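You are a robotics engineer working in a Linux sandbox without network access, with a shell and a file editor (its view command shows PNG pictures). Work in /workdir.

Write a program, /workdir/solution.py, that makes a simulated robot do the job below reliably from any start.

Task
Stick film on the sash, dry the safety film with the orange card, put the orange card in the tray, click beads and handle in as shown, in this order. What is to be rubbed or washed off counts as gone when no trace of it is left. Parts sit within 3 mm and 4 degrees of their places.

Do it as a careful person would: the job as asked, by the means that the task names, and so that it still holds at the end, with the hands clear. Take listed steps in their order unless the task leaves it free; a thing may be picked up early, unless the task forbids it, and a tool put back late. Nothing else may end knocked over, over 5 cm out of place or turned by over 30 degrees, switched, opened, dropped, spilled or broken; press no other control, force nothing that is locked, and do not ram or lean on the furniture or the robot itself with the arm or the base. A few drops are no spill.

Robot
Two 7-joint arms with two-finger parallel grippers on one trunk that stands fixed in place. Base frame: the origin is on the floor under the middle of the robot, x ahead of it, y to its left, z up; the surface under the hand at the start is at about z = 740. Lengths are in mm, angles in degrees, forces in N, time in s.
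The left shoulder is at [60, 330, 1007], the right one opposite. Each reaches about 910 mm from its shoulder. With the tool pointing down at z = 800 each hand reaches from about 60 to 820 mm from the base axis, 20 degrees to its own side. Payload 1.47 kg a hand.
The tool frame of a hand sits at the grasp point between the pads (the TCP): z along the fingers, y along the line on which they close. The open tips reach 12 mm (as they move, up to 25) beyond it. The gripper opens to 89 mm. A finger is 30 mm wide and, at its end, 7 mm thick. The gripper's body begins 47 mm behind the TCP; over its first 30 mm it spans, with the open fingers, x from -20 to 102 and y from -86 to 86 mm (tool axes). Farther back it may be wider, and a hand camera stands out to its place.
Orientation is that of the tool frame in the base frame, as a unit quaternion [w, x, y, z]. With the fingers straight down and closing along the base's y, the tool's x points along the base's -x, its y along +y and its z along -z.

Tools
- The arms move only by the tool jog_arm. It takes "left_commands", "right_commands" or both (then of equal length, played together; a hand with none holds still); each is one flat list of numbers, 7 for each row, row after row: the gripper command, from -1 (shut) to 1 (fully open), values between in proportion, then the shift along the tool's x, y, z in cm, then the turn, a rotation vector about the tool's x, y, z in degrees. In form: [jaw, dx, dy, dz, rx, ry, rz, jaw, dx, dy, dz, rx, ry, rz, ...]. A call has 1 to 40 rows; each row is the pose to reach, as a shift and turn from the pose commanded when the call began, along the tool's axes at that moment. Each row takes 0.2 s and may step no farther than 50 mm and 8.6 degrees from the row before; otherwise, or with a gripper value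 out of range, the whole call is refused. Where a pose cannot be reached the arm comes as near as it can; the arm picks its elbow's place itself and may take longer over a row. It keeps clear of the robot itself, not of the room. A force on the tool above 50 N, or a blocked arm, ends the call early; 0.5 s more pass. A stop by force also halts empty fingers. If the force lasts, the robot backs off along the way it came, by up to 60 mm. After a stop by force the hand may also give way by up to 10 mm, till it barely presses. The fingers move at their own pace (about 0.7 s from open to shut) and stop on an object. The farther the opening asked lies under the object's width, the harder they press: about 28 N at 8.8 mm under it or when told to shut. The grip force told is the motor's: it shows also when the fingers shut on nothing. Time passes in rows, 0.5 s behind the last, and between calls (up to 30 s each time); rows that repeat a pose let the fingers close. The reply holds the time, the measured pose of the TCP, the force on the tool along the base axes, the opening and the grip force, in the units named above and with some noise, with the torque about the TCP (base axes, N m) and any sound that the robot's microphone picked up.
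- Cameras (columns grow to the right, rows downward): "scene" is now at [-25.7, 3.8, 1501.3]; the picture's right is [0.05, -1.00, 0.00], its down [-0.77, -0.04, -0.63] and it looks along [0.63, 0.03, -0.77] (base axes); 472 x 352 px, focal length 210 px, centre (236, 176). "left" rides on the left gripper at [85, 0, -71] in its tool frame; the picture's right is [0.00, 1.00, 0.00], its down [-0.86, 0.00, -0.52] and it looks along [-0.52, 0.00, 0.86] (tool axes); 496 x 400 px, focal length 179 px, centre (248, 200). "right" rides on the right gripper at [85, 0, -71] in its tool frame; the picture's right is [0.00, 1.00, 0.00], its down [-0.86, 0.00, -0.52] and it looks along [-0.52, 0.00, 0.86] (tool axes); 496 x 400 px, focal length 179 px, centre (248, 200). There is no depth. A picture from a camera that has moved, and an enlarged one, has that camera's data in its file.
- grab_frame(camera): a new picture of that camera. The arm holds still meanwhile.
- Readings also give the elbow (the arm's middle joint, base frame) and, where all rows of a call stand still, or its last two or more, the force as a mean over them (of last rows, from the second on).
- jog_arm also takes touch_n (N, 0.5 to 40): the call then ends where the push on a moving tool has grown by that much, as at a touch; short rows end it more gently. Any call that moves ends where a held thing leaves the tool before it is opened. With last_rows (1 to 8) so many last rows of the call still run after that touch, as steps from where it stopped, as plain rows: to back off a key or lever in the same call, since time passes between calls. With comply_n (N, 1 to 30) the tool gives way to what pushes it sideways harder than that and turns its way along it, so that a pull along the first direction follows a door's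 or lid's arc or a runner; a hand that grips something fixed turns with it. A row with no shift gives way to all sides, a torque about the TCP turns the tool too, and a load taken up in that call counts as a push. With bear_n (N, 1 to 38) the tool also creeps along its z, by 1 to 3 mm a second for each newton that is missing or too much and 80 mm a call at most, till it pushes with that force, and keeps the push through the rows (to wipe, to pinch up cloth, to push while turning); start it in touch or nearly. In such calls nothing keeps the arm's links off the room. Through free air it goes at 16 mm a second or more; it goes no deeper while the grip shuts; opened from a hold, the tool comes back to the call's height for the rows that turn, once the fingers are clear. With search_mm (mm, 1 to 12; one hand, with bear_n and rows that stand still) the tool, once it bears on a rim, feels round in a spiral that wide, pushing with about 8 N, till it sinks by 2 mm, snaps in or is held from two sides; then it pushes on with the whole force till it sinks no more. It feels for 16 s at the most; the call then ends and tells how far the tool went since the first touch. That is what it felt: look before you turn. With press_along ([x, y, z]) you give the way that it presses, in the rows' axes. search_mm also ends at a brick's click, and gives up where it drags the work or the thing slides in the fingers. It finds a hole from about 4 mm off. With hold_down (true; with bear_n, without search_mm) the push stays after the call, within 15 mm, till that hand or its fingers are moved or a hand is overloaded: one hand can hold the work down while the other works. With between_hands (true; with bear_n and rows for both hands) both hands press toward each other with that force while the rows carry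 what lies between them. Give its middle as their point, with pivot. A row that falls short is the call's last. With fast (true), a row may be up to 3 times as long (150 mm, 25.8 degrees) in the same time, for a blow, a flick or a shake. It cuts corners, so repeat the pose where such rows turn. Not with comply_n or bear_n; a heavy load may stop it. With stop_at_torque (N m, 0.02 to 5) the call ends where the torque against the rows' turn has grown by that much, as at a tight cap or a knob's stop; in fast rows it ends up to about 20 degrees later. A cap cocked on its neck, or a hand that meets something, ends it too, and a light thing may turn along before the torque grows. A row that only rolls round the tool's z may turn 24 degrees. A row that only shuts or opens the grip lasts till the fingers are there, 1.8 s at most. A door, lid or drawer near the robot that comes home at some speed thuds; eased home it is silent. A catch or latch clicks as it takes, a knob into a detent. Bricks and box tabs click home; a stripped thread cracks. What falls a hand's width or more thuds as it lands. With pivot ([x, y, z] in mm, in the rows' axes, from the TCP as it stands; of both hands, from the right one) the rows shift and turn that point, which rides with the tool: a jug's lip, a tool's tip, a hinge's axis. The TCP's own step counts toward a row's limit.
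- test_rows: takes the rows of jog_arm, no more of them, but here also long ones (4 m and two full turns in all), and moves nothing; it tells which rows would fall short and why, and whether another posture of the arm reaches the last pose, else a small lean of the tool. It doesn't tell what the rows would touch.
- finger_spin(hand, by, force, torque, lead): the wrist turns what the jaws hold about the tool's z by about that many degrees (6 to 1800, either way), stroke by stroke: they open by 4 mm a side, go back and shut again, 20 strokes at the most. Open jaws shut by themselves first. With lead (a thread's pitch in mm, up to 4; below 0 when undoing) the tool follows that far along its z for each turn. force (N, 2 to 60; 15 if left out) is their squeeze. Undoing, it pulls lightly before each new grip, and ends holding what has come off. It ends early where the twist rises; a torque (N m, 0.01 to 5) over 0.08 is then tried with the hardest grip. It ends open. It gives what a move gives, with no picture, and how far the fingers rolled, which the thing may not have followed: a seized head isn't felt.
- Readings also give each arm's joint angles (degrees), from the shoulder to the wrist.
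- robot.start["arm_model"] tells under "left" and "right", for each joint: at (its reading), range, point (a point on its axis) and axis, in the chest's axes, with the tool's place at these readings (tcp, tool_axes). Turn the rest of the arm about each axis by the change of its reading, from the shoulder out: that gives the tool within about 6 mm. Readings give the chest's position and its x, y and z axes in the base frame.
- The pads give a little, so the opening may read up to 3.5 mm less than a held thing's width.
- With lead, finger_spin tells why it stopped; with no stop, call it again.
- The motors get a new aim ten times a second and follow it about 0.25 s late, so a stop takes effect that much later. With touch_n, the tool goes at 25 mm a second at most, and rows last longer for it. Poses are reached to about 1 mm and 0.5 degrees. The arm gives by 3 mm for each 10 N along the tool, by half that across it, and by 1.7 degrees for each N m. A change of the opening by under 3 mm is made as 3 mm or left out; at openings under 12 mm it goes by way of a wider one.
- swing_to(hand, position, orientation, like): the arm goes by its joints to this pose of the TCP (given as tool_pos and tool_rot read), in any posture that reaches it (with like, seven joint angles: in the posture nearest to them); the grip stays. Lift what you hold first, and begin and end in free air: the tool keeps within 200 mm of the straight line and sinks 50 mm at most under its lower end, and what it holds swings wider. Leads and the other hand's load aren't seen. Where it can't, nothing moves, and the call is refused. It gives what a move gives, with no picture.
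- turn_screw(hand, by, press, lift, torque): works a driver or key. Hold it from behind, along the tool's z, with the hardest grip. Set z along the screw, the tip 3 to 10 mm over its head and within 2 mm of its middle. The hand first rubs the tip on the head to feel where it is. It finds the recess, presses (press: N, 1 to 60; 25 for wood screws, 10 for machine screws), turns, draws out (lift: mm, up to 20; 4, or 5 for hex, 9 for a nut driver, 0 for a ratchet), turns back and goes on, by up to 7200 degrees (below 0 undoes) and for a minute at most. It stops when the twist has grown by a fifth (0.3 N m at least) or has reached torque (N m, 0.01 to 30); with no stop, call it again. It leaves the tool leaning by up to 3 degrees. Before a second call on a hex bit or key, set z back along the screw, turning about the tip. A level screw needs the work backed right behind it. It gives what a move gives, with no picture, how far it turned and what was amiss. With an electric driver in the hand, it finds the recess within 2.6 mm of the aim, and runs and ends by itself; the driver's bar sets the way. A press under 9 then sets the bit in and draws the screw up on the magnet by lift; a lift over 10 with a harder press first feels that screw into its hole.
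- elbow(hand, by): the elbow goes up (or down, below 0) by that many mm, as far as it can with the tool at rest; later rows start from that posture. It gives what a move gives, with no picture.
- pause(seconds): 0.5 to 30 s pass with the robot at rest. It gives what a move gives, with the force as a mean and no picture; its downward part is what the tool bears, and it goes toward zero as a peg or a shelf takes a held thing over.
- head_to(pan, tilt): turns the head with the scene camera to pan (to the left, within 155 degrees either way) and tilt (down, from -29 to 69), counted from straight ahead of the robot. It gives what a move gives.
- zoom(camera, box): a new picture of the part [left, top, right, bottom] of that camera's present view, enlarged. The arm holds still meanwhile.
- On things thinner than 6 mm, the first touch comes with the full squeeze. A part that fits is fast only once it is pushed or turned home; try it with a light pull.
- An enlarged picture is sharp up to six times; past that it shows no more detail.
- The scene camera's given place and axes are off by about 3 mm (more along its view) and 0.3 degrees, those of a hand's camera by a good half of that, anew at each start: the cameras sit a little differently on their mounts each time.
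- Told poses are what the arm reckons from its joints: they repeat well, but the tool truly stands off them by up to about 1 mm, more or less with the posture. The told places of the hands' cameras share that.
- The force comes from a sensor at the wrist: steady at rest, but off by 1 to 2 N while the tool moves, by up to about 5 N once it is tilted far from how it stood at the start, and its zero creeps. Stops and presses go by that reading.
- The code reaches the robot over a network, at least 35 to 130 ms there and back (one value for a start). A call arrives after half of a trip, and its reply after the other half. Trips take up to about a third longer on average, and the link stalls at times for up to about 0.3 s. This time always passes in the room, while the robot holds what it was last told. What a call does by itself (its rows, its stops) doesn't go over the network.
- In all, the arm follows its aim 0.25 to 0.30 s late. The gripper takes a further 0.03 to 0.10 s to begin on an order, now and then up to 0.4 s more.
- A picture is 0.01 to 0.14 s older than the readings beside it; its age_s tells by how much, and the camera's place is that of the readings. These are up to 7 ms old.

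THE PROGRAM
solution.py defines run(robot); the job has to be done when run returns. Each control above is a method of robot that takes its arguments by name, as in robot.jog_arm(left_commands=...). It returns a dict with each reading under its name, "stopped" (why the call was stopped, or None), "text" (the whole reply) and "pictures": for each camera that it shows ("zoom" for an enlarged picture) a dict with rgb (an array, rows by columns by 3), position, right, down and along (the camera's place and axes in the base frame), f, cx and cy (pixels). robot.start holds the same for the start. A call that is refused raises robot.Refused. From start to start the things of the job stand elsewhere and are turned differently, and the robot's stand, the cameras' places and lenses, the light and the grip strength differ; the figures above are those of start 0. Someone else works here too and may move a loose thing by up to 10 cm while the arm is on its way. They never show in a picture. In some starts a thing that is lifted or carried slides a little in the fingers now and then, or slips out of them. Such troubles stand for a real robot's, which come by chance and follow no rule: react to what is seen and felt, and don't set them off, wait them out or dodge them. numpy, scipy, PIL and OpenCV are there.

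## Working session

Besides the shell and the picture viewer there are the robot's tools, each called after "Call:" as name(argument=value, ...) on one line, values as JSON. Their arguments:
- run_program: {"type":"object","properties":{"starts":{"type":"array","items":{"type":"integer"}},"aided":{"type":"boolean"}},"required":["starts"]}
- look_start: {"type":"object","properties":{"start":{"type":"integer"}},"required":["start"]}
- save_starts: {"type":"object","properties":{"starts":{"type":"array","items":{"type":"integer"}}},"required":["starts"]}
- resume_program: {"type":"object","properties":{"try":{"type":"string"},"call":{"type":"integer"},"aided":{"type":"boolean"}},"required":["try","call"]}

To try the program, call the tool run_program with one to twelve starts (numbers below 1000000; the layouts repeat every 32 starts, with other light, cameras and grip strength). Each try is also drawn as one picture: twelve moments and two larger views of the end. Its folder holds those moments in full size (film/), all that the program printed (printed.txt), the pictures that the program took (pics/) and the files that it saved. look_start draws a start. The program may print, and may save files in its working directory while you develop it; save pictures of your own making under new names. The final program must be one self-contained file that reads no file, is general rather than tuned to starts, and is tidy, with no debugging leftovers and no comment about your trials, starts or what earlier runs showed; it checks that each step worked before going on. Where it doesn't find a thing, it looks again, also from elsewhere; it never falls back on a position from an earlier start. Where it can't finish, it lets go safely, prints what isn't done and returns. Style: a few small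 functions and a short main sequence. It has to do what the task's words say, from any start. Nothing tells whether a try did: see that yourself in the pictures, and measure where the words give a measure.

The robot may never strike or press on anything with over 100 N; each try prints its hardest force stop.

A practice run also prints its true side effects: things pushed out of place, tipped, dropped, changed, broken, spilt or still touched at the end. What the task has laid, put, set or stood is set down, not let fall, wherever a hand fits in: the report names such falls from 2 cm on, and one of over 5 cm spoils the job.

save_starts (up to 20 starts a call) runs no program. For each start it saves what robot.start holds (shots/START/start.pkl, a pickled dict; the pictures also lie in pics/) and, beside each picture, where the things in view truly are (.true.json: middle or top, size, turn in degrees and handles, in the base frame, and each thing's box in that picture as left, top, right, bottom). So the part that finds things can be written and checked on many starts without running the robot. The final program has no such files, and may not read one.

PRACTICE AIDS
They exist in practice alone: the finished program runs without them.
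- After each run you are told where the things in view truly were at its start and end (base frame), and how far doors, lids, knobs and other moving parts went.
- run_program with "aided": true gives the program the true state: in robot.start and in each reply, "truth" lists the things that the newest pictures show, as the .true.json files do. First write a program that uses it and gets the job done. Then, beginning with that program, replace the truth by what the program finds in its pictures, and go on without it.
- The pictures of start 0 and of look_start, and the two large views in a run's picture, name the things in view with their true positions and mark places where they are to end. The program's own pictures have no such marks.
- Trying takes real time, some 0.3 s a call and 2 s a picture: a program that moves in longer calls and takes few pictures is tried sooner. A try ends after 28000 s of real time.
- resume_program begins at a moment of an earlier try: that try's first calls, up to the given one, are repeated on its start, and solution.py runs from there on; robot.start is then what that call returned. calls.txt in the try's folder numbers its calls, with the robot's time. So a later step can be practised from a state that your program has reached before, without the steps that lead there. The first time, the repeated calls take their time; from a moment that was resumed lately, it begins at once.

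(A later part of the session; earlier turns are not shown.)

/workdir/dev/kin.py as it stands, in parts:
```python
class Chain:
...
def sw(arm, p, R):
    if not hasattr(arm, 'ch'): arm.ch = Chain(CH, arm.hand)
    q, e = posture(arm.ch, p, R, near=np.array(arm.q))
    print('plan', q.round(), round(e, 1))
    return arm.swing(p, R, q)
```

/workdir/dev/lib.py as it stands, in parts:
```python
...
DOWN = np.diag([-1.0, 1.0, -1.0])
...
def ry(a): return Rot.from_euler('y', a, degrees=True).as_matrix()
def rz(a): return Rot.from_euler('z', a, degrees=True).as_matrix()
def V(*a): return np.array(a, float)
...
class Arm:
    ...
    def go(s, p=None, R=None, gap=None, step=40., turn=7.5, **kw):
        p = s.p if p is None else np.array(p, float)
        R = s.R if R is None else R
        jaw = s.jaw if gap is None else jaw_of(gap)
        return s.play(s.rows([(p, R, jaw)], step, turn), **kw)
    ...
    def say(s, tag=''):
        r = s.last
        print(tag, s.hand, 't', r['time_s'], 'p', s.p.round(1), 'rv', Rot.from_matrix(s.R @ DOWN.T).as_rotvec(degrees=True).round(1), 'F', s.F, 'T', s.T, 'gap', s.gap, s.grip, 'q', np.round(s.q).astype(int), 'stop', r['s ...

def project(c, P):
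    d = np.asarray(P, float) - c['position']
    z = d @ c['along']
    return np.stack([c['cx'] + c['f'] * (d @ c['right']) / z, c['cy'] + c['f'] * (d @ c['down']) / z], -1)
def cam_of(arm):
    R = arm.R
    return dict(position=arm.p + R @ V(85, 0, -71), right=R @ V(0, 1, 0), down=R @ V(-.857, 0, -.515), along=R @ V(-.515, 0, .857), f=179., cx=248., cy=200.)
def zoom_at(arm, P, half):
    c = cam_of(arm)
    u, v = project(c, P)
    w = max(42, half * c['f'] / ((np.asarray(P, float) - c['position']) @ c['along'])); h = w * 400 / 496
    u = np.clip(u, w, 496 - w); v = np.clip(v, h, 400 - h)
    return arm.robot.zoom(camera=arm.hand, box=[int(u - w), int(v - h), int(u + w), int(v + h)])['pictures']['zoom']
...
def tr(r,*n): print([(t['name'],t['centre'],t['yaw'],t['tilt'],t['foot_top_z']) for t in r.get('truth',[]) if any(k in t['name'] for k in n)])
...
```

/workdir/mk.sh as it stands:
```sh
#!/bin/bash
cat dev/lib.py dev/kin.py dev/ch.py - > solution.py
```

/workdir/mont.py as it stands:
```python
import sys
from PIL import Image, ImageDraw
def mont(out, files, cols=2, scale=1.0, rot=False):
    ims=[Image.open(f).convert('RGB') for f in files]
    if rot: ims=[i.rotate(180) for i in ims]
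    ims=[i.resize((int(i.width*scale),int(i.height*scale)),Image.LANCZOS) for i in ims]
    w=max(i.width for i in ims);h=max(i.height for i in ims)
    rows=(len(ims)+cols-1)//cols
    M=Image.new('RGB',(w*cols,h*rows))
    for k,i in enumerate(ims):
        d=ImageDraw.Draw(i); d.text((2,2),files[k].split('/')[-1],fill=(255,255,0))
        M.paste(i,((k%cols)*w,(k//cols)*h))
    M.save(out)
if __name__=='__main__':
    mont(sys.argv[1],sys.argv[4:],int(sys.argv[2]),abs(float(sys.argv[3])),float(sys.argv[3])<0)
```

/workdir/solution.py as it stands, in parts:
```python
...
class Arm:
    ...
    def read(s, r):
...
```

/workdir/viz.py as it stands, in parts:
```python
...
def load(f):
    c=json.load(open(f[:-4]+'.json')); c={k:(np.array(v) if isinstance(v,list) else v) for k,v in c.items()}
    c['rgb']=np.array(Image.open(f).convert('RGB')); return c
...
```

View /workdir/tmp/m.png

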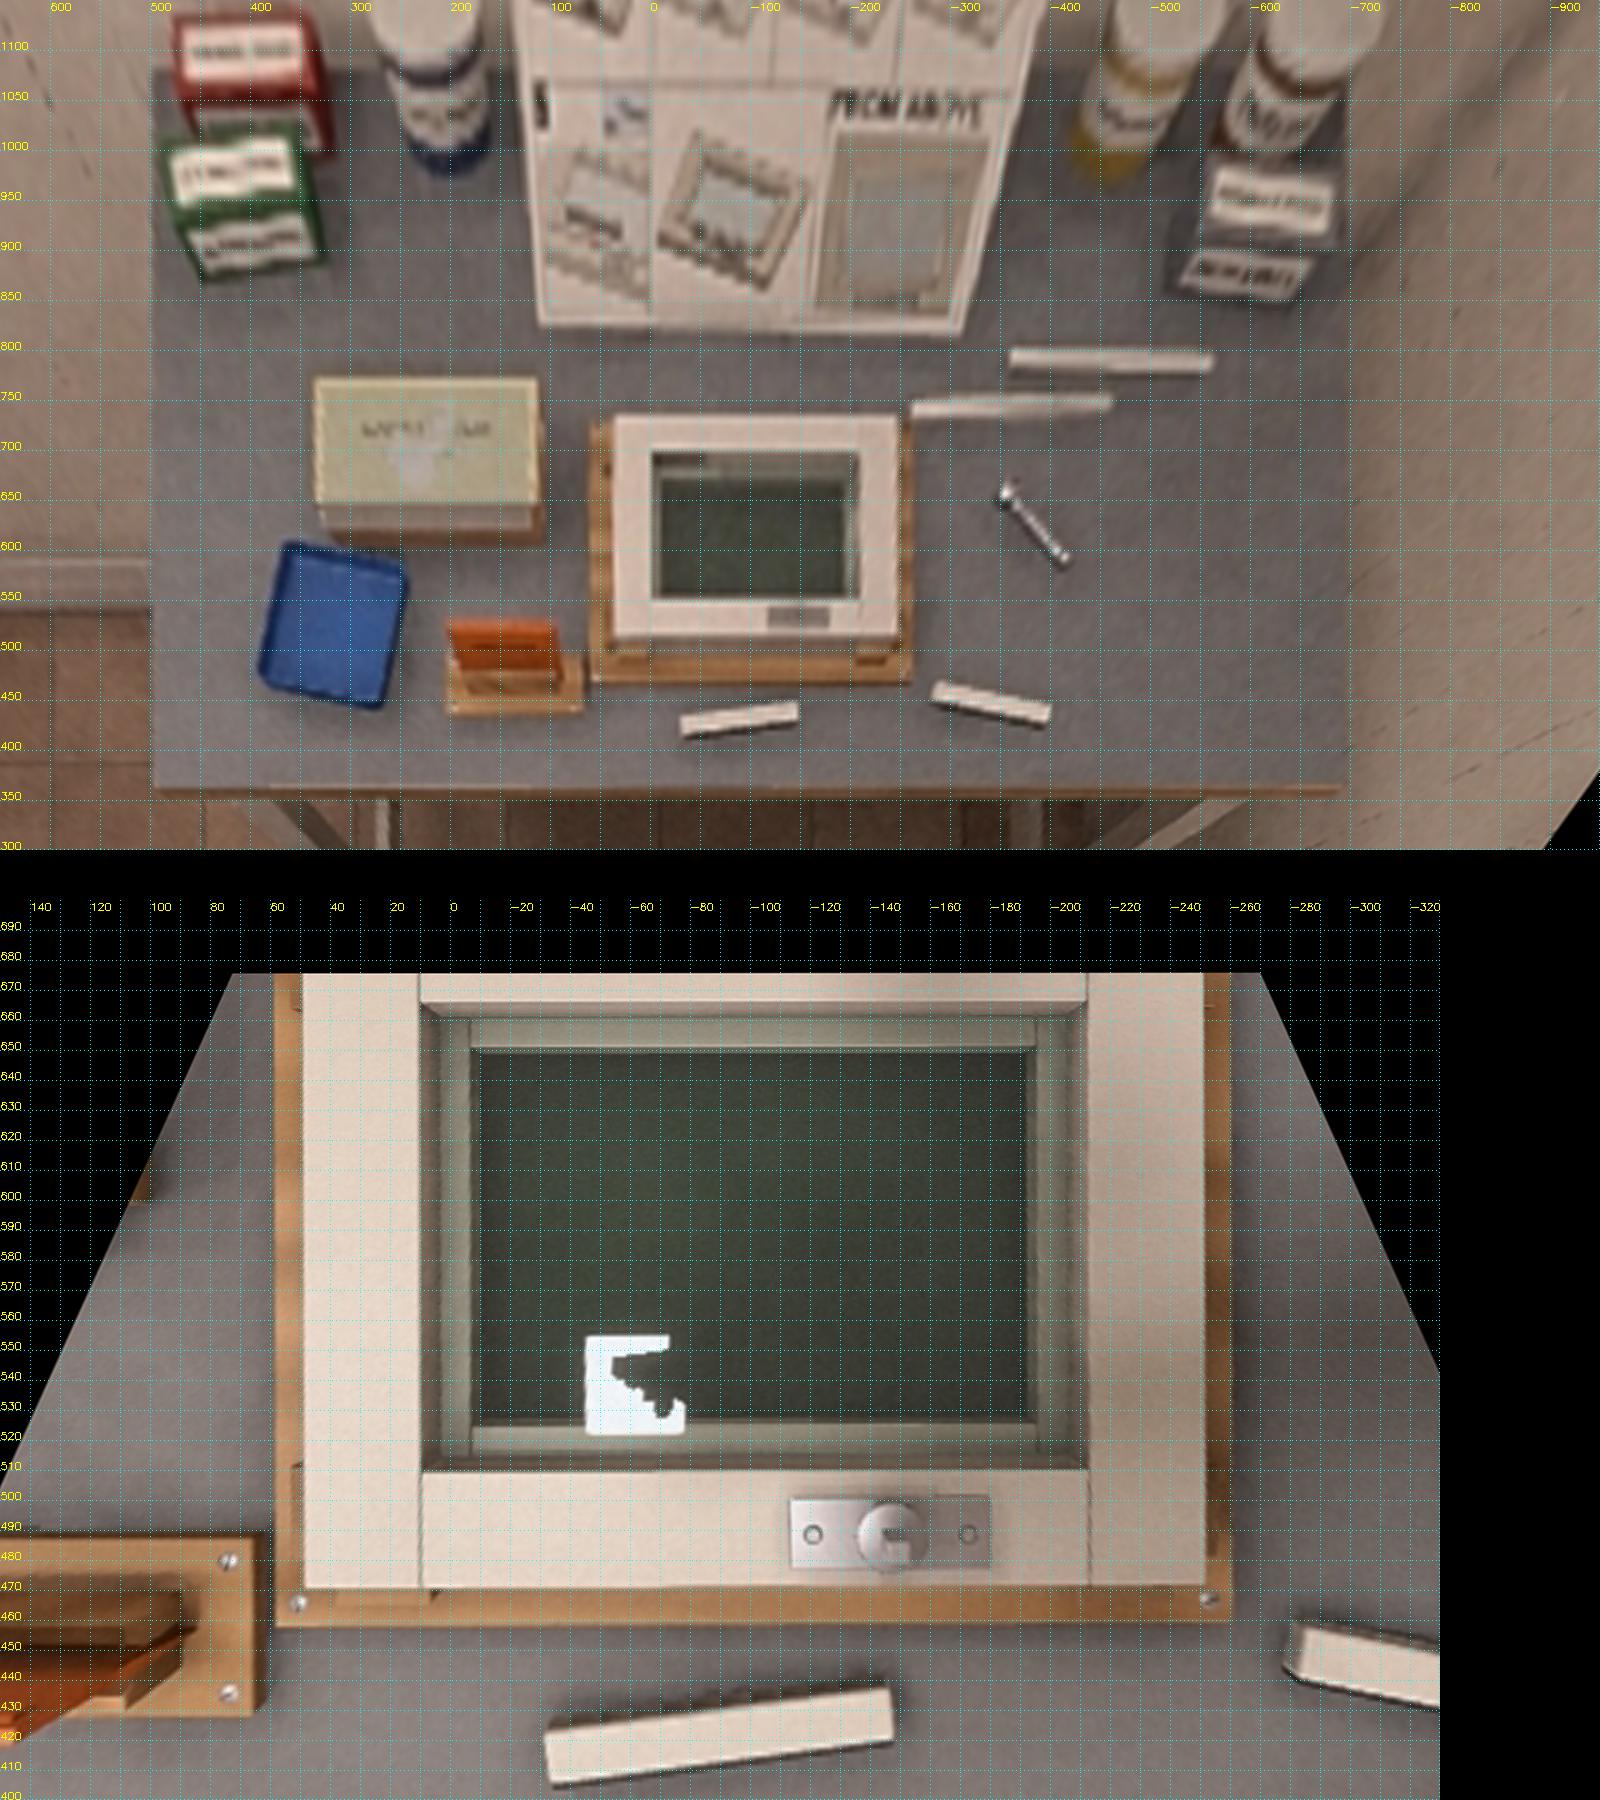

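```bash
cd /workdir; ./mk.sh <<'E'
def lean_to(R,p,limit=705):
    d=V(p[0]-60,p[1]+330,0); r=np.linalg.norm(d); d/=r
    a=np.arcsin(np.clip((r-limit)/271,0,1))
    return Rot.from_rotvec(np.cross(d,V(0,0,1))*a).as_matrix()@R, np.degrees(a)
def run(robot):
    L,Rr=Arm(robot,'left'),Arm(robot,'right')
    Rr.ch=Chain(robot.start,'right')
    sw(Rr,V(300,-450,1050),rz(180)@DOWN)
    r=robot.grab_frame(camera='scene'); T=r['truth']
    sash=[t for t in T if t['name']=='small sash'][0]['centre']
    def shot(P,n):
        zoom_at(Rr,P,80); tr(robot.grab_frame(camera='scene'),n)
    for t in T:
        if 'bead' in t['name'] or 'handle' in t['name']:
            c=V(*t['centre']); yaw=t['yaw']+(90 if 'short' in t['name'] else 0)
            reach=np.hypot(c[0]-60,c[1]+330)
            if c[0]-sash[0]<-130 and abs(c[1]-sash[1])<150:
                print('DRAG',t)
                R=rz(90)@DOWN; top=V(c[0],c[1],752+24)
                sw(Rr,top+V(0,0,80),R); Rr.go(top+V(0,0,15),R,gap=0); shot(c,t['name'])
                Rr.go(top-V(0,0,8),R,touch_n=3,step=4); Rr.say()
                Rr.go(Rr.p+V(-25,0,0),R,step=3,bear_n=3); Rr.say()
                Rr.go(Rr.p+V(0,0,60)); shot(c,t['name'])
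            elif reach>750:
                print('FAR',t)
                if 'handle' in t['name']: c=c+42.5*V(np.cos(np.radians(yaw)),np.sin(np.radians(yaw)),0)
                R,a=lean_to(rz(90+(yaw%180-90))@DOWN,c); print('lean',a)
                gap=30
                tip=V(c[0],c[1],741.5+(gap/2+7)*abs(R[2,1])+15*abs(R[2,0]))
                tip[:2]+=R[:2,2]/R[2,2]*(tip[2]-c[2])
                p=tip-R[:,2]*22
                sw(Rr,p-R[:,2]*80,R); Rr.go(p-R[:,2]*30,R,gap=gap); Rr.go(p,R,touch_n=4,step=6); Rr.say(); shot(c,t['name'])
                Rr.go(gap=0); Rr.say(); Rr.go(Rr.p+V(0,0,20));  Rr.say(); shot(c+V(0,0,20),t['name'])
                Rr.go(Rr.p+V(0,0,-22),touch_n=3,step=4); Rr.go(gap=30); Rr.go(Rr.p-R[:,2]*80); tr(robot.grab_frame(camera='scene'),t['name'])
                Rr.go(Rr.p+V(-100,0,50))
E
```

```text
(no output)
```

Call:
run_program(starts=[12,6,8], aided=true)

```text
start 12: the program crashed; ended at 4 s after 2 calls; force stops 0; side effects: none; picture: runs/022_start12/film.png
truly, at the start (base frame, mm): safety film middle [644.0, 260.0, 790.0], turned -90.0 degrees; orange card middle [463.0, 185.0, 785.0], turned -90.0 degrees; tray top [481.0, 383.0, 744.0], turned -68.0 degrees; long bead middle [562.0, -332.0, 745.0], turned -170.0 degrees; short bead middle [532.0, -257.0, 745.0], turned 103.0 degrees; long bead middle [793.0, -402.0, 745.0], turned -11.0 degrees; short bead middle [444.0, -158.0, 745.0], turned 180.0 degrees; sash handle middle [624.0, -424.0, 749.0], turned -171.0 degrees; drip tray middle [481.0, 383.0, 751.0], turned -68.0 degrees; small sash middle [590.0, -50.0, 773.0], turned -90.0 degrees
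truly, at the end (base frame, mm): safety film middle [644.0, 260.0, 790.0], turned -90.0 degrees; orange card middle [463.0, 185.0, 785.0], turned -90.0 degrees; tray top [481.0, 383.0, 744.0], turned -68.0 degrees; long bead middle [562.0, -332.0, 745.0], turned -170.0 degrees; short bead middle [532.0, -257.0, 745.0], turned 103.0 degrees; long bead middle [793.0, -402.0, 745.0], turned -11.0 degrees; short bead middle [444.0, -158.0, 745.0], turned 180.0 degrees; sash handle middle [624.0, -424.0, 749.0], turned -171.0 degrees; drip tray middle [481.0, 383.0, 751.0], turned -68.0 degrees
plan [ -1. -45. -18. 138. -12.  85. -12.] 0.2
Traceback (most recent call last):
  File "solution.py", line 145, in run
    sash=[t for t in T if t['name']=='small sash'][0]['centre']
         ~~~~~~~~~~~~~~~~~~~~~~~~~~~~~~~~~~~~~~~~~^^^
IndexError: list index out of range

start 6: the program crashed; ended at 3 s after 2 calls; force stops 0; side effects: none; picture: runs/022_start6/film.png
truly, at the start (base frame, mm): safety film middle [644.0, 310.0, 790.0], turned -90.0 degrees; orange card middle [463.0, 235.0, 785.0], turned -90.0 degrees; tray top [524.0, 433.0, 744.0], turned -84.0 degrees; long bead middle [557.0, -244.0, 745.0], turned 159.0 degrees; short bead middle [626.0, -430.0, 745.0], turned 71.0 degrees; long bead middle [698.0, -353.0, 745.0], turned -170.0 degrees; short bead middle [759.0, -135.0, 745.0], turned 174.0 degrees; sash handle middle [437.0, 2.0, 749.0], turned -76.0 degrees; small sash middle [590.0, 0.0, 773.0], turned -90.0 degrees; drip tray middle [524.0, 433.0, 751.0], turned -84.0 degrees
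truly, at the end (base frame, mm): safety film middle [644.0, 310.0, 790.0], turned -90.0 degrees; orange card middle [463.0, 235.0, 785.0], turned -90.0 degrees; tray top [524.0, 433.0, 744.0], turned -84.0 degrees; long bead middle [557.0, -244.0, 745.0], turned 159.0 degrees; short bead middle [626.0, -430.0, 745.0], turned 71.0 degrees; long bead middle [698.0, -353.0, 745.0], turned -170.0 degrees; short bead middle [759.0, -135.0, 745.0], turned 174.0 degrees; sash handle middle [437.0, 2.0, 749.0], turned -76.0 degrees; drip tray middle [524.0, 433.0, 751.0], turned -84.0 degrees
plan [ -0. -45. -18. 138. -12.  85. -12.] 0.2
Traceback (most recent call last):
  File "solution.py", line 145, in run
    sash=[t for t in T if t['name']=='small sash'][0]['centre']
         ~~~~~~~~~~~~~~~~~~~~~~~~~~~~~~~~~~~~~~~~~^^^
IndexError: list index out of range

start 8: the program crashed; ended at 4 s after 2 calls; force stops 0; side effects: none; picture: runs/022_start8/film.png
truly, at the start (base frame, mm): safety film middle [694.0, 210.0, 790.0], turned -90.0 degrees; orange card middle [513.0, 135.0, 785.0], turned -90.0 degrees; tray top [546.0, 328.0, 744.0], turned -84.0 degrees; long bead middle [562.0, -286.0, 745.0], turned 0.0 degrees; short bead middle [687.0, -490.0, 745.0], turned 42.0 degrees; long bead middle [818.0, -237.0, 745.0], turned -82.0 degrees; short bead middle [509.0, -393.0, 745.0], turned -65.0 degrees; sash handle middle [864.0, -429.0, 749.0], turned 79.0 degrees; small sash middle [640.0, -100.0, 773.0], turned -90.0 degrees; drip tray middle [546.0, 328.0, 751.0], turned -84.0 degrees
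truly, at the end (base frame, mm): safety film middle [694.0, 210.0, 790.0], turned -90.0 degrees; orange card middle [513.0, 135.0, 785.0], turned -90.0 degrees; tray top [546.0, 328.0, 744.0], turned -84.0 degrees; long bead middle [562.0, -286.0, 745.0], turned 0.0 degrees; short bead middle [687.0, -490.0, 745.0], turned 42.0 degrees; long bead middle [818.0, -237.0, 745.0], turned -82.0 degrees; short bead middle [509.0, -393.0, 745.0], turned -65.0 degrees; sash handle middle [864.0, -429.0, 749.0], turned 79.0 degrees; drip tray middle [546.0, 328.0, 751.0], turned -84.0 degrees
plan [ -1. -45. -18. 138. -12.  85. -12.] 0.2
Traceback (most recent call last):
  File "solution.py", line 145, in run
    sash=[t for t in T if t['name']=='small sash'][0]['centre']
         ~~~~~~~~~~~~~~~~~~~~~~~~~~~~~~~~~~~~~~~~~^^^
IndexError: list index out of range
```

```bash
cd /workdir; python3 - <<'E'
s=open('solution.py').read()
s=s.replace("sash=[t for t in T if t['name']=='small sash'][0]['centre']","sash=V(*[t for t in T if t['name']=='safety film'][0]['centre'])-V(54,310,0); print([t['name'] for t in T])")
open('solution.py','w').write(s)
E
```

```text
(no output)
```

Call:
run_program(starts=[12,6,8], aided=true)

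```text
start 12: the program ran to its end; ended at 14 s after 11 calls; force stops 0; side effects: none; picture: runs/023_start12/film.png
truly, at the start (base frame, mm): safety film middle [644.0, 260.0, 790.0], turned -90.0 degrees; orange card middle [463.0, 185.0, 785.0], turned -90.0 degrees; tray top [481.0, 383.0, 744.0], turned -68.0 degrees; long bead middle [562.0, -332.0, 745.0], turned -170.0 degrees; short bead middle [532.0, -257.0, 745.0], turned 103.0 degrees; long bead middle [793.0, -402.0, 745.0], turned -11.0 degrees; short bead middle [444.0, -158.0, 745.0], turned 180.0 degrees; sash handle middle [624.0, -424.0, 749.0], turned -171.0 degrees; drip tray middle [481.0, 383.0, 751.0], turned -68.0 degrees; small sash middle [590.0, -50.0, 773.0], turned -90.0 degrees
truly, at the end (base frame, mm): safety film middle [644.0, 260.0, 790.0], turned -90.0 degrees; orange card middle [463.0, 185.0, 785.0], turned -90.0 degrees; tray top [481.0, 383.0, 744.0], turned -68.0 degrees; long bead middle [562.0, -332.0, 745.0], turned -170.0 degrees; short bead middle [532.0, -257.0, 745.0], turned 103.0 degrees; long bead middle [793.0, -402.0, 745.0], turned -11.0 degrees; short bead middle [421.0, -158.0, 745.0], turned -180.0 degrees; small sash middle [590.0, -50.0, 773.0], turned -90.0 degrees; drip tray middle [481.0, 383.0, 751.0], turned -68.0 degrees; sash leaflet middle [841.0, -88.0, 873.0], turned -99.0 degrees
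plan [ -1. -45. -18. 138. -12.  85. -12.] 0.2
['safety film', 'orange card', 'tray', 'long bead', 'short bead', 'long bead', 'short bead', 'sash handle', 'drip tray']
DRAG {'name': 'short bead', 'centre': [444.0, -158.0, 745.0], 'size': [11.0, 116.0, 20.0], 'yaw': 180.0, 'tilt': 90, 'foot_top_z': [740.0, 751.0]}
plan [ 22.   0.   2. 137.   0.  43. 114.] 0.4
[('short bead', [532.0, -257.0, 745.0], 103.0, 90, [740.0, 751.0]), ('short bead', [444.0, -158.0, 745.0], 180.0, 90, [740.0, 751.0])]
 right t 10.0 p [ 443.6 -157.4  775.2] rv [-0.1 -0.1 90. ] F [ 0.3 -0.1 -0.1] T [0.02 0.05 0.  ] gap 0.0 22.6 q [ 21  12   3 140  -2  29 115] stop stopped in row 6 (right hand): the force on the tool changed by as much as was asked; the commanded pose now lies on the row's line, as far along as the tool got {'stopped in row 6 (right hand)': "the force on the tool changed by as much as was asked; the commanded pose now lies on the row's line, as far along as the tool got"}
 right t 12.4 p [ 418.9 -157.9  775.2] rv [ 0.   0.  90.1] F [ 0.9 -0.2  2. ] T [-0.04  0.01  0.01] gap 0.0 22.2 q [ 22   8   4 144  -1  28 116] stop None {}
[('short bead', [532.0, -257.0, 745.0], 103.0, 90, [740.0, 751.0]), ('short bead', [421.0, -158.0, 745.0], -180.0, 90, [740.0, 751.0])]

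start 6: the program ran to its end; ended at 13 s after 11 calls; force stops 0; side effects: none; picture: runs/023_start6/film.png
truly, at the start (base frame, mm): safety film middle [644.0, 310.0, 790.0], turned -90.0 degrees; orange card middle [463.0, 235.0, 785.0], turned -90.0 degrees; tray top [524.0, 433.0, 744.0], turned -84.0 degrees; long bead middle [557.0, -244.0, 745.0], turned 159.0 degrees; short bead middle [626.0, -430.0, 745.0], turned 71.0 degrees; long bead middle [698.0, -353.0, 745.0], turned -170.0 degrees; short bead middle [759.0, -135.0, 745.0], turned 174.0 degrees; sash handle middle [437.0, 2.0, 749.0], turned -76.0 degrees; small sash middle [590.0, 0.0, 773.0], turned -90.0 degrees; drip tray middle [524.0, 433.0, 751.0], turned -84.0 degrees
truly, at the end (base frame, mm): safety film middle [644.0, 310.0, 790.0], turned -90.0 degrees; orange card middle [463.0, 235.0, 785.0], turned -90.0 degrees; tray top [524.0, 433.0, 744.0], turned -84.0 degrees; long bead middle [557.0, -244.0, 745.0], turned 159.0 degrees; short bead middle [626.0, -430.0, 745.0], turned 71.0 degrees; long bead middle [698.0, -353.0, 745.0], turned -170.0 degrees; short bead middle [759.0, -135.0, 745.0], turned 174.0 degrees; sash handle middle [416.0, 3.0, 749.0], turned -70.0 degrees; small sash middle [590.0, 0.0, 773.0], turned -90.0 degrees; drip tray middle [524.0, 433.0, 751.0], turned -84.0 degrees
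plan [ -0. -45. -18. 138. -12.  85. -12.] 0.2
['safety film', 'orange card', 'tray', 'long bead', 'short bead', 'long bead', 'short bead', 'sash handle', 'drip tray']
DRAG {'name': 'sash handle', 'centre': [437.0, 2.0, 749.0], 'size': [106.0, 21.0, 18.0], 'yaw': -76.0, 'tilt': 0, 'foot_top_z': [740.0, 758.0]}
plan [ 46.  14.  -5. 119.   2.  47. 130.] 0.4
[('sash handle', [437.0, 2.0, 749.0], -76.0, 0, [740.0, 758.0])]
 right t 9.7 p [436.6   1.8 776.3] rv [-0.1  0.3 89.8] F [-0.2 -0.4  0.6] T [ 0.07 -0.05  0.01] gap 0.0 22.9 q [ 45  23  -4 121   2  36 130] stop stopped in row 6 (right hand): the force on the tool changed by as much as was asked; the commanded pose now lies on the row's line, as far along as the tool got {'stopped in row 6 (right hand)': "the force on the tool changed by as much as was asked; the commanded pose now lies on the row's line, as far along as the tool got"}
 right t 12.1 p [412.2   2.3 776.2] rv [ 0.1 -0.1 90.2] F [ 1.7 -0.4  3.5] T [-0.01 -0.05  0.01] gap 0.0 21.5 q [ 47  20  -3 125   2  34 132] stop None {}
[('sash handle', [416.0, 3.0, 749.0], -70.0, 0, [740.0, 758.0])]

start 8: the program ran to its end; ended at 33 s after 30 calls; force stops 0; side effects: none; picture: runs/023_start8/film.png
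truly, at the start (base frame, mm): safety film middle [694.0, 210.0, 790.0], turned -90.0 degrees; orange card middle [513.0, 135.0, 785.0], turned -90.0 degrees; tray top [546.0, 328.0, 744.0], turned -84.0 degrees; long bead middle [562.0, -286.0, 745.0], turned 0.0 degrees; short bead middle [687.0, -490.0, 745.0], turned 42.0 degrees; long bead middle [818.0, -237.0, 745.0], turned -82.0 degrees; short bead middle [509.0, -393.0, 745.0], turned -65.0 degrees; sash handle middle [864.0, -429.0, 749.0], turned 79.0 degrees; small sash middle [640.0, -100.0, 773.0], turned -90.0 degrees; drip tray middle [546.0, 328.0, 751.0], turned -84.0 degrees
truly, at the end (base frame, mm): safety film middle [694.0, 210.0, 790.0], turned -90.0 degrees; orange card middle [513.0, 135.0, 785.0], turned -90.0 degrees; tray top [546.0, 328.0, 744.0], turned -84.0 degrees; long bead middle [562.0, -286.0, 745.0], turned 0.0 degrees; short bead middle [687.0, -490.0, 745.0], turned 42.0 degrees; long bead middle [818.0, -237.0, 745.0], turned -82.0 degrees; short bead middle [509.0, -393.0, 745.0], turned -65.0 degrees; sash handle middle [864.0, -429.0, 749.0], turned 80.0 degrees; sash stay box middle [930.0, -580.0, 766.0], turned -98.0 degrees; small sash middle [640.0, -100.0, 773.0], turned -90.0 degrees; sash leaflet middle [971.0, -131.0, 873.0], turned -89.0 degrees; wood filler tub middle [1055.0, -460.0, 785.0], turned -95.0 degrees; putty tub middle [1050.0, -600.0, 785.0], turned -108.0 degrees; drip tray middle [546.0, 328.0, 751.0], turned -84.0 degrees
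plan [ -1. -45. -18. 138. -12.  85. -12.] 0.2
['safety film', 'orange card', 'tray', 'long bead', 'short bead', 'long bead', 'short bead', 'sash handle', 'drip tray']
FAR {'name': 'long bead', 'centre': [818.0, -237.0, 745.0], 'size': [199.0, 11.0, 20.0], 'yaw': -82.0, 'tilt': 90, 'foot_top_z': [740.0, 751.0]}
lean 12.506215195899877
plan [ 15.  55. -15.  59.  15.  55.  82.] 0.0
 right t 9.6 p [ 812.7 -237.5  768.6] rv [ -9.6 -10.5  97.6] F [ 0.1 -0.1  2.1] T [ 0.05 -0.01  0.01] gap 29.6 0.0 q [ 13  67 -14  49  15  52  83] stop None {}
[('long bead', [562.0, -286.0, 745.0], 0.0, 90, [740.0, 751.0]), ('long bead', [818.0, -237.0, 745.0], -82.0, 90, [740.0, 751.0])]
 right t 11.0 p [ 812.3 -237.7  768.2] rv [ -9.5 -10.4  97.4] F [-0.2 -0.3  3. ] T [0.07 0.01 0.  ] gap 20.8 27.9 q [ 13  67 -14  50  15  52  83] stop None {}
 right t 12.0 p [ 812.9 -238.3  787. ] rv [ -9.5 -10.4  97.4] F [-0.1  0.2  0.5] T [-0.03 -0.02 -0.01] gap 20.8 27.8 q [ 13  66 -14  50  15  54  83] stop None {}
[('long bead', [562.0, -286.0, 745.0], 0.0, 90, [740.0, 751.0]), ('long bead', [818.0, -238.0, 764.0], -82.0, 90, [758.0, 769.0])]
[('long bead', [562.0, -286.0, 745.0], 0.0, 90, [740.0, 751.0]), ('long bead', [818.0, -237.0, 745.0], -82.0, 90, [740.0, 751.0])]
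FAR {'name': 'sash handle', 'centre': [864.0, -429.0, 749.0], 'size': [106.0, 21.0, 18.0], 'yaw': 79.0, 'tilt': 0, 'foot_top_z': [740.0, 758.0]}
lean 23.74598779315085
plan [  8.  55. -20.  65.  23.  39.  85.] 0.4
 right t 23.1 p [ 863.3 -386.5  771.7] rv [-17.6 -18.9  77.6] F [-0.2  0.   2.4] T [ 0.    0.08 -0.01] gap 29.6 0.1 q [  4  73 -18  44  23  41  88] stop None {}
[('sash handle', [864.0, -429.0, 749.0], 79.0, 0, [740.0, 758.0])]
 right t 24.5 p [ 861.9 -386.3  771.4] rv [-17.7 -18.7  77.7] F [-0.1 -0.8  2.7] T [0.01 0.06 0.02] gap 21.2 28.2 q [  4  72 -18  45  23  41  88] stop None {}
 right t 25.5 p [ 862.4 -386.2  789.6] rv [-17.6 -18.9  77.7] F [ 0.4 -0.4  0.2] T [0.08 0.09 0.03] gap 20.8 27.9 q [  4  71 -18  46  23  42  88] stop None {}
[('sash handle', [864.0, -428.0, 767.0], 80.0, 5, [757.0, 777.0])]
[('sash handle', [864.0, -429.0, 749.0], 80.0, 0, [740.0, 758.0])]
```

```bash
cd /workdir; python3 mont.py tmp/m.png 3 1.2 runs/023_start12/pics/00[1-3]_scene.png runs/023_start6/pics/00[1-3]_scene.png runs/023_start8/pics/00[1-3]_scene.png $(ls runs/023_start12/pics/*zoom.png | head -1) $(ls runs/023_start6/pics/*zoom.png | head -1) $(ls runs/023_start8/pics/*zoom.png | head -1)
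```

```text
(no output)
```

View /workdir/tmp/m.png

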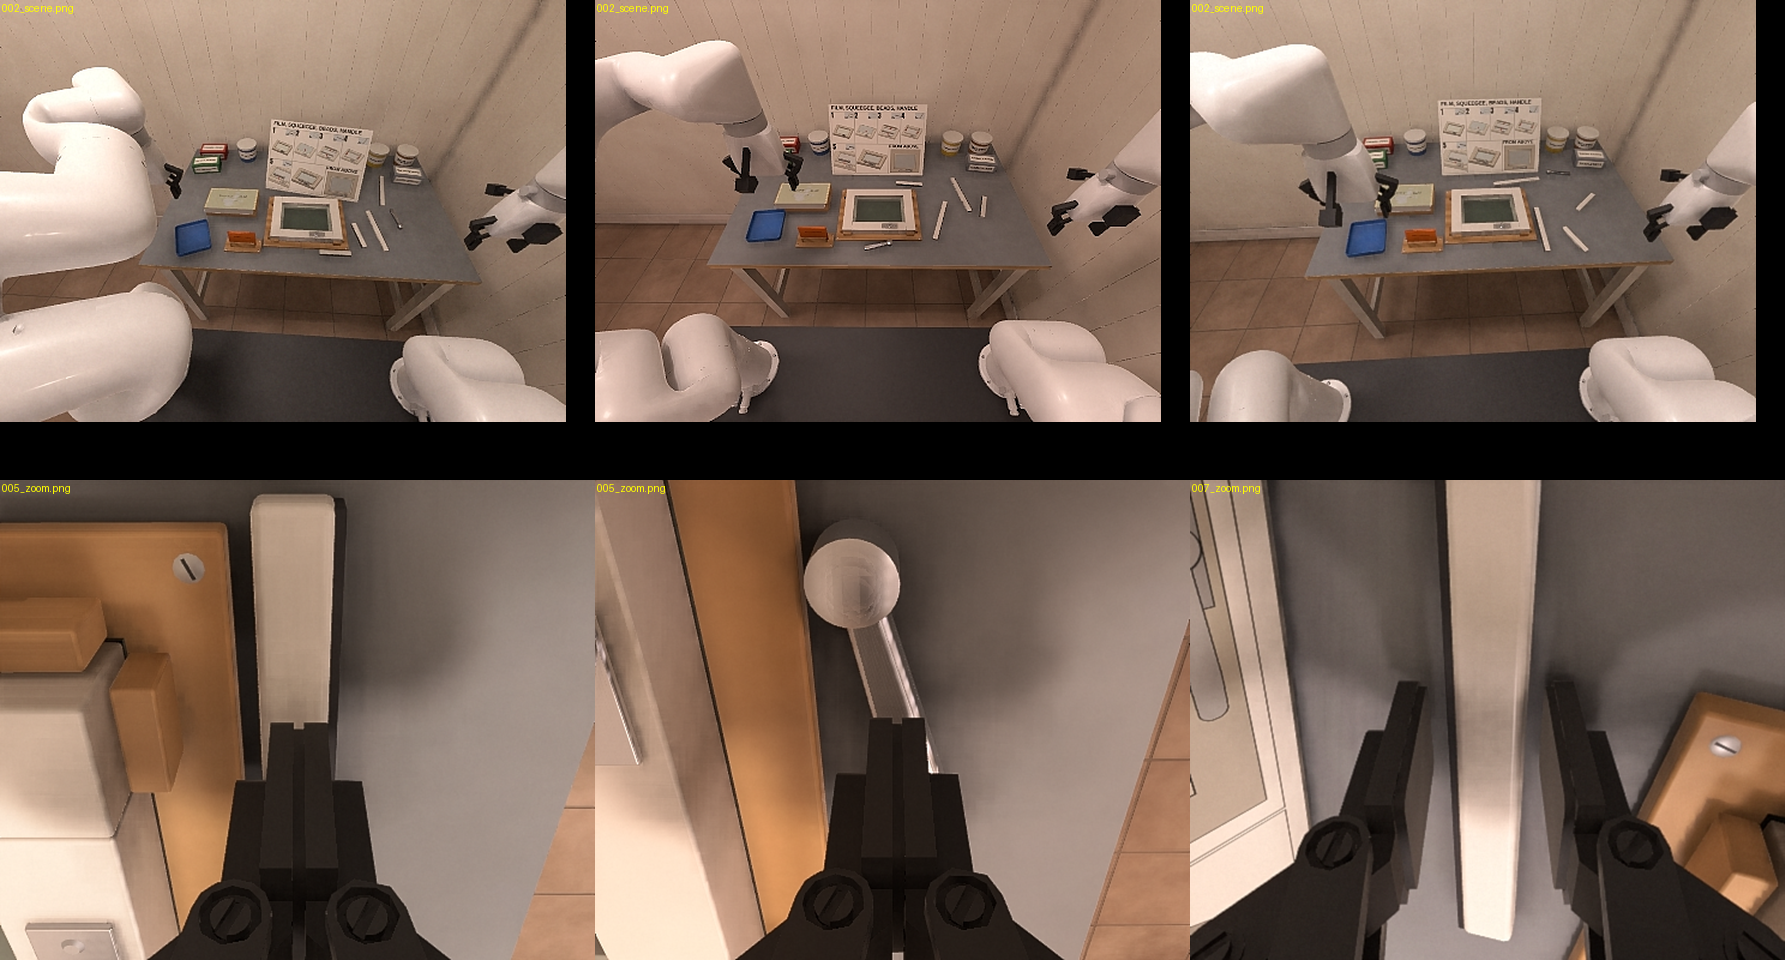

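```bash
cd /workdir; cat > tmp/gt.py <<'E'
import json,glob,numpy as np,pickle
G={}
for s in range(16):
    T={}
    for f in sorted(glob.glob(f'shots/{s}/pics/*.true.json')):
        for t in json.load(open(f))['things']:
            k=(t['name'],tuple(t.get('centre',t.get('top'))))
            if k not in T: T[k]=t
    st=pickle.load(open(f'shots/{s}/start.pkl','rb'))
    G[s]=[(t['name'],t.get('centre',t.get('top')),t['yaw'],t.get('tilt')) for t in T.values()]
    print(s,[g[0] for g in G[s]], st['left_joint angles'],st['right_joint angles'],st['right_tool_pos'])
    if s>12: print(G[s])
pickle.dump(G,open('tmp/G.pkl','wb'))
E
python3 tmp/gt.py | cut -c1-900
```

```text
0 ['safety film', 'orange card', 'tray', 'long bead', 'short bead', 'long bead', 'short bead', 'sash handle', 'small sash'] [66.5, -44.0, -24.8, 117.7, -17.4, 103.0, -136.0] [52.9, -9.5, -23.2, 113.9, -3.9, 74.8, -149.1] [444.7, -127.9, 1042.4]
1 ['safety film', 'orange card', 'tray', 'long bead', 'short bead', 'long bead', 'short bead', 'sash handle', 'drip tray', 'small sash'] [76.6, -41.0, -41.7, 119.6, -25.9, 93.1, -138.7] [53.0, -17.6, -14.7, 112.8, -4.4, 84.4, -140.5] [377.4, -105.0, 1097.9]
2 ['safety film', 'orange card', 'tray', 'long bead', 'short bead', 'long bead', 'short bead', 'sash handle', 'small sash', 'drip tray'] [-62.9, -19.9, 34.2, 105.2, 11.0, 91.5, 149.9] [25.1, 5.9, 13.4, 93.9, -1.4, 80.3, -141.3] [462.5, -19.1, 1065.1]
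3 ['safety film', 'orange card', 'tray', 'long bead', 'short bead', 'long bead', 'short bead', 'sash handle', 'drip tray', 'small sash'] [68.3, -34.6, -27.3, 116.9, -15.1, 94.4, -135.9] [55.2, -18.2, -16.7, 104.4, -5.1, 93.1, -140.9] [373.2, -119.3, 1149.2]
4 ['safety film', 'orange card', 'tray', 'long bead', 'short bead', 'long bead', 'short bead', 'sash handle', 'drip tray', 'small sash'] [59.7, -44.2, -42.0, 128.2, -27.6, 87.9, -152.1] [53.0, -17.1, -14.4, 113.2, -4.3, 83.4, -140.2] [378.8, -100.7, 1093.2]
5 ['safety film', 'orange card', 'tray', 'long bead', 'short bead', 'long bead', 'short bead', 'sash handle', 'small sash', 'drip tray'] [84.5, -39.4, -46.2, 116.9, -27.3, 92.3, -135.5] [47.7, -16.7, -10.0, 113.4, -2.8, 83.1, -141.5] [378.7, -100.0, 1090.9]
6 ['safety film', 'orange card', 'tray', 'long bead', 'short bead', 'long bead', 'short bead', 'sash handle', 'small sash', 'drip tray'] [52.0, -31.1, -27.6, 119.4, -13.8, 88.7, -151.8] [38.0, -5.9, 4.0, 102.0, 0.5, 83.9, -138.0] [390.2, -28.5, 1097.2]
7 ['safety film', 'orange card', 'tray', 'long bead', 'short bead', 'long bead', 'short bead', 'sash handle', 'small sash', 'drip tray', 'sash leaflet'] [63.5, -31.3, -24.3, 114.5, -12.4, 94.4, -138.4] [82.7, -16.8, -48.8, 112.2, -12.7, 79.4, -142.4] [440.5, -139.7, 1061.0]
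8 ['safety film', 'orange card', 'tray', 'long bead', 'short bead', 'long bead', 'short bead', 'sash handle', 'small sash', 'drip tray'] [67.7, -37.4, -27.4, 121.2, -16.3, 92.9, -135.6] [45.1, -15.5, -7.3, 113.8, -1.9, 81.6, -141.6] [380.8, -92.3, 1082.4]
9 ['safety film', 'orange card', 'tray', 'long bead', 'short bead', 'long bead', 'short bead', 'sash handle', 'drip tray', 'small sash'] [49.8, -28.0, -32.0, 120.8, -14.4, 83.6, -157.4] [36.7, -10.7, 2.5, 109.5, 0.4, 81.2, -140.9] [386.6, -60.5, 1081.5]
10 ['safety film', 'orange card', 'tray', 'long bead', 'short bead', 'long bead', 'short bead', 'sash handle', 'drip tray', 'small sash'] [36.8, -15.4, -11.8, 117.3, -3.2, 77.8, -154.0] [59.3, -25.5, -21.6, 121.2, -9.2, 82.8, -139.2] [365.2, -142.2, 1078.6]
11 ['safety film', 'orange card', 'tray', 'long bead', 'short bead', 'long bead', 'short bead', 'sash handle', 'small sash', 'drip tray'] [67.5, -41.6, -25.7, 116.5, -17.1, 101.7, -135.8] [43.3, -12.9, -4.8, 106.7, -1.1, 86.1, -141.3] [383.6, -80.0, 1111.9]
12 ['safety film', 'orange card', 'tray', 'long bead', 'short bead', 'long bead', 'short bead', 'sash handle', 'drip tray', 'small sash'] [-63.4, -40.2, 41.0, 123.4, 25.1, 89.2, 149.8] [36.1, -8.8, 4.0, 105.2, 0.6, 83.6, -140.0] [388.3, -48.7, 1096.5]
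13 ['safety film', 'orange card', 'tray', 'long bead', 'short bead', 'long bead', 'short bead', 'sash handle', 'drip tray'] [41.9, -22.5, -7.9, 113.9, -3.0, 88.5, -145.2] [-42.3, -14.6, -0.4, 108.5, -0.1, 85.9, 137.3] [354.1, -601.8, 1110.8]
[('safety film', [694.0, 160.0, 790.0], -90.0, 0), ('orange card', [513.0, 85.0, 785.0], -90.0, 5), ('tray', [557.0, 251.0, 744.0], -72.0, None), ('long bead', [723.0, -474.0, 750.0], -93.0, 0), ('short bead', [579.0, -467.0, 745.0], 177.0, 90), ('long bead', [821.0, -228.0, 745.0], 75.0, 90), ('short bead', [491.0, -496.0, 745.0], 106.0, 90), ('sash handle', [647.0, -413.0, 749.0], -119.0, 0), ('drip tray', [557.0, 251.0, 751.0], -72.0, 0)]
14 ['safety film', 'orange card', 'tray', 'long bead', 'short bead', 'long bead', 'short bead', 'sash handle', 'drip tray', 'small sash'] [76.5, -37.5, -45.1, 125.9, -25.7, 83.2, -138.5] [53.1, -16.9, -14.3, 113.4, -4.2, 82.9, -140.3] [379.0, -97.9, 1090.0]
[('safety film', [644.0, 210.0, 790.0], -90.0, 0), ('orange card', [463.0, 135.0, 785.0], -90.0, 5), ('tray', [512.0, 303.0, 744.0], -71.0, None), ('long bead', [523.0, -483.0, 745.0], 153.0, 90), ('short bead', [721.0, -379.0, 745.0], 139.0, 90), ('long bead', [810.0, -322.0, 745.0], -85.0, 90), ('short bead', [441.0, -155.0, 745.0], -4.0, 90), ('sash handle', [512.0, -385.0, 749.0], -180.0, 0), ('drip tray', [512.0, 303.0, 751.0], -71.0, 0), ('small sash', [590.0, -100.0, 773.0], -90.0, 0)]
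15 ['safety film', 'orange card', 'tray', 'long bead', 'short bead', 'long bead', 'short bead', 'sash handle', 'small sash', 'drip tray'] [52.5, -19.8, -14.8, 111.6, -5.0, 87.5, -141.3] [78.3, -34.4, -44.2, 118.9, -23.2, 87.5, -139.4] [408.0, -217.2, 1079.4]
[('safety film', [694.0, 160.0, 790.0], -90.0, 0), ('orange card', [513.0, 85.0, 785.0], -90.0, 5), ('tray', [552.0, 271.0, 744.0], -64.0, None), ('long bead', [533.0, -589.0, 745.0], -143.0, 90), ('short bead', [481.0, -401.0, 745.0], 155.0, 90), ('long bead', [641.0, -377.0, 745.0], 154.0, 90), ('short bead', [768.0, -576.0, 745.0], -152.0, 90), ('sash handle', [654.0, -474.0, 749.0], -160.0, 0), ('small sash', [640.0, -150.0, 773.0], -90.0, 0), ('drip tray', [552.0, 271.0, 751.0], -64.0, 0)]
```

```bash
cd /workdir; python3 - <<'E'
import pickle
G=pickle.load(open('tmp/G.pkl','rb'))
D={}
for s in range(16):
    st=pickle.load(open(f'shots/{s}/start.pkl','rb'))
    D[tuple(round(v) for v in st['left_joint angles'][:4])]=[g for g in G[s] if g[0] not in('drip tray','sash leaflet','small sash')]
open('dev/G.py','w').write('G='+repr(D)+'\n')
E
(cat dev/G.py; cat <<'E'
def zoom(robot,name,c,pts):
    uv=project(c,pts); W,H=2*c['cx'],2*c['cy']
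    lo,hi=np.maximum(uv.min(0),0),np.minimum(uv.max(0),(W,H))
    return robot.zoom(camera=name,box=[int(v) for v in (*lo,*hi)])['pictures']['zoom']
def box(P,hx,hy,yaw=0): return [P+rz(yaw)@V(a*hx,b*hy,0) for a in (-1,1) for b in (-1,1)]
def run(robot):
    L,Rr=Arm(robot,'left'),Arm(robot,'right')
    key=min(G,key=lambda k:np.abs(V(*k)-L.q[:4]).sum()); T=G[key]
    for a,s in ((Rr,-1),(L,1)):
        a.ch=Chain(robot.start,a.hand); sw(a,V(300,s*450,1050),rz(180)@DOWN)
    S=V(*T[0][1])-V(54,310,12)
    robot.head_to(pan=0,tilt=50)
    c=robot.grab_frame(camera='scene')['pictures']['scene']
    zoom(robot,'scene',c,box(V(620,-300,740),280,360)); zoom(robot,'scene',c,box(V(600,230,740),260,330))
    def look(a,P,yaw,h,hx,hy,turn=0):
        R=rz(yaw)@DOWN@ry(12)
        p=P+V(0,0,h)-R@V(85,0,-71)
        sw(a,p,R); a.go(p,R); zoom(robot,a.hand,cam_of(a),box(P,hx,hy,turn))
    look(Rr,S+V(20,-300,-38),180,440,240,260)
    look(Rr,S,180,240,115,145); look(Rr,S,-90,260,115,145)
    for n,c,yaw,tilt in T[3:]:
        c=V(*c); yaw+=90 if 'short' in n else 0
        half=100 if 'long' in n else 58
        g=c.copy()
        if 'handle' in n: g=c+42.5*V(np.cos(np.radians(yaw)),np.sin(np.radians(yaw)),0)
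        ax=yaw if np.cos(np.radians(yaw))*(1 if c[0]<S[0]+120 else -1)>0 else yaw+180
        R=rz(ax+180)@DOWN
        d=V(g[0]-60,g[1]+330,0); r=np.linalg.norm(d); d/=r
        R=Rot.from_rotvec(np.cross(d,V(0,0,1))*np.arcsin(np.clip((r-695)/271,0,1))).as_matrix()@R
        p=g-R[:,2]*100
        Rr.go(V(Rr.p[0],Rr.p[1],max(Rr.p[2],900)))
        sw(Rr,p+V(0,0,0)-R[:,2]*40,R); Rr.go(p,R); zoom(robot,'right',cam_of(Rr),box(c,half+25,45,yaw))
    Rr.go(Rr.p+V(-50,0,60)); sw(Rr,V(300,-450,1050),rz(180)@DOWN)
    look(L,S,180,240,115,145); look(L,S,90,260,115,145)
    look(L,V(*T[0][1]),180,220,90,120)
    look(L,V(*T[1][1])+V(0,0,36),180,180,45,75)
    look(L,V(*T[2][1])+V(0,0,18),180,260,120,120)
E
) | ./mk.sh
```

```text
(no output)
```

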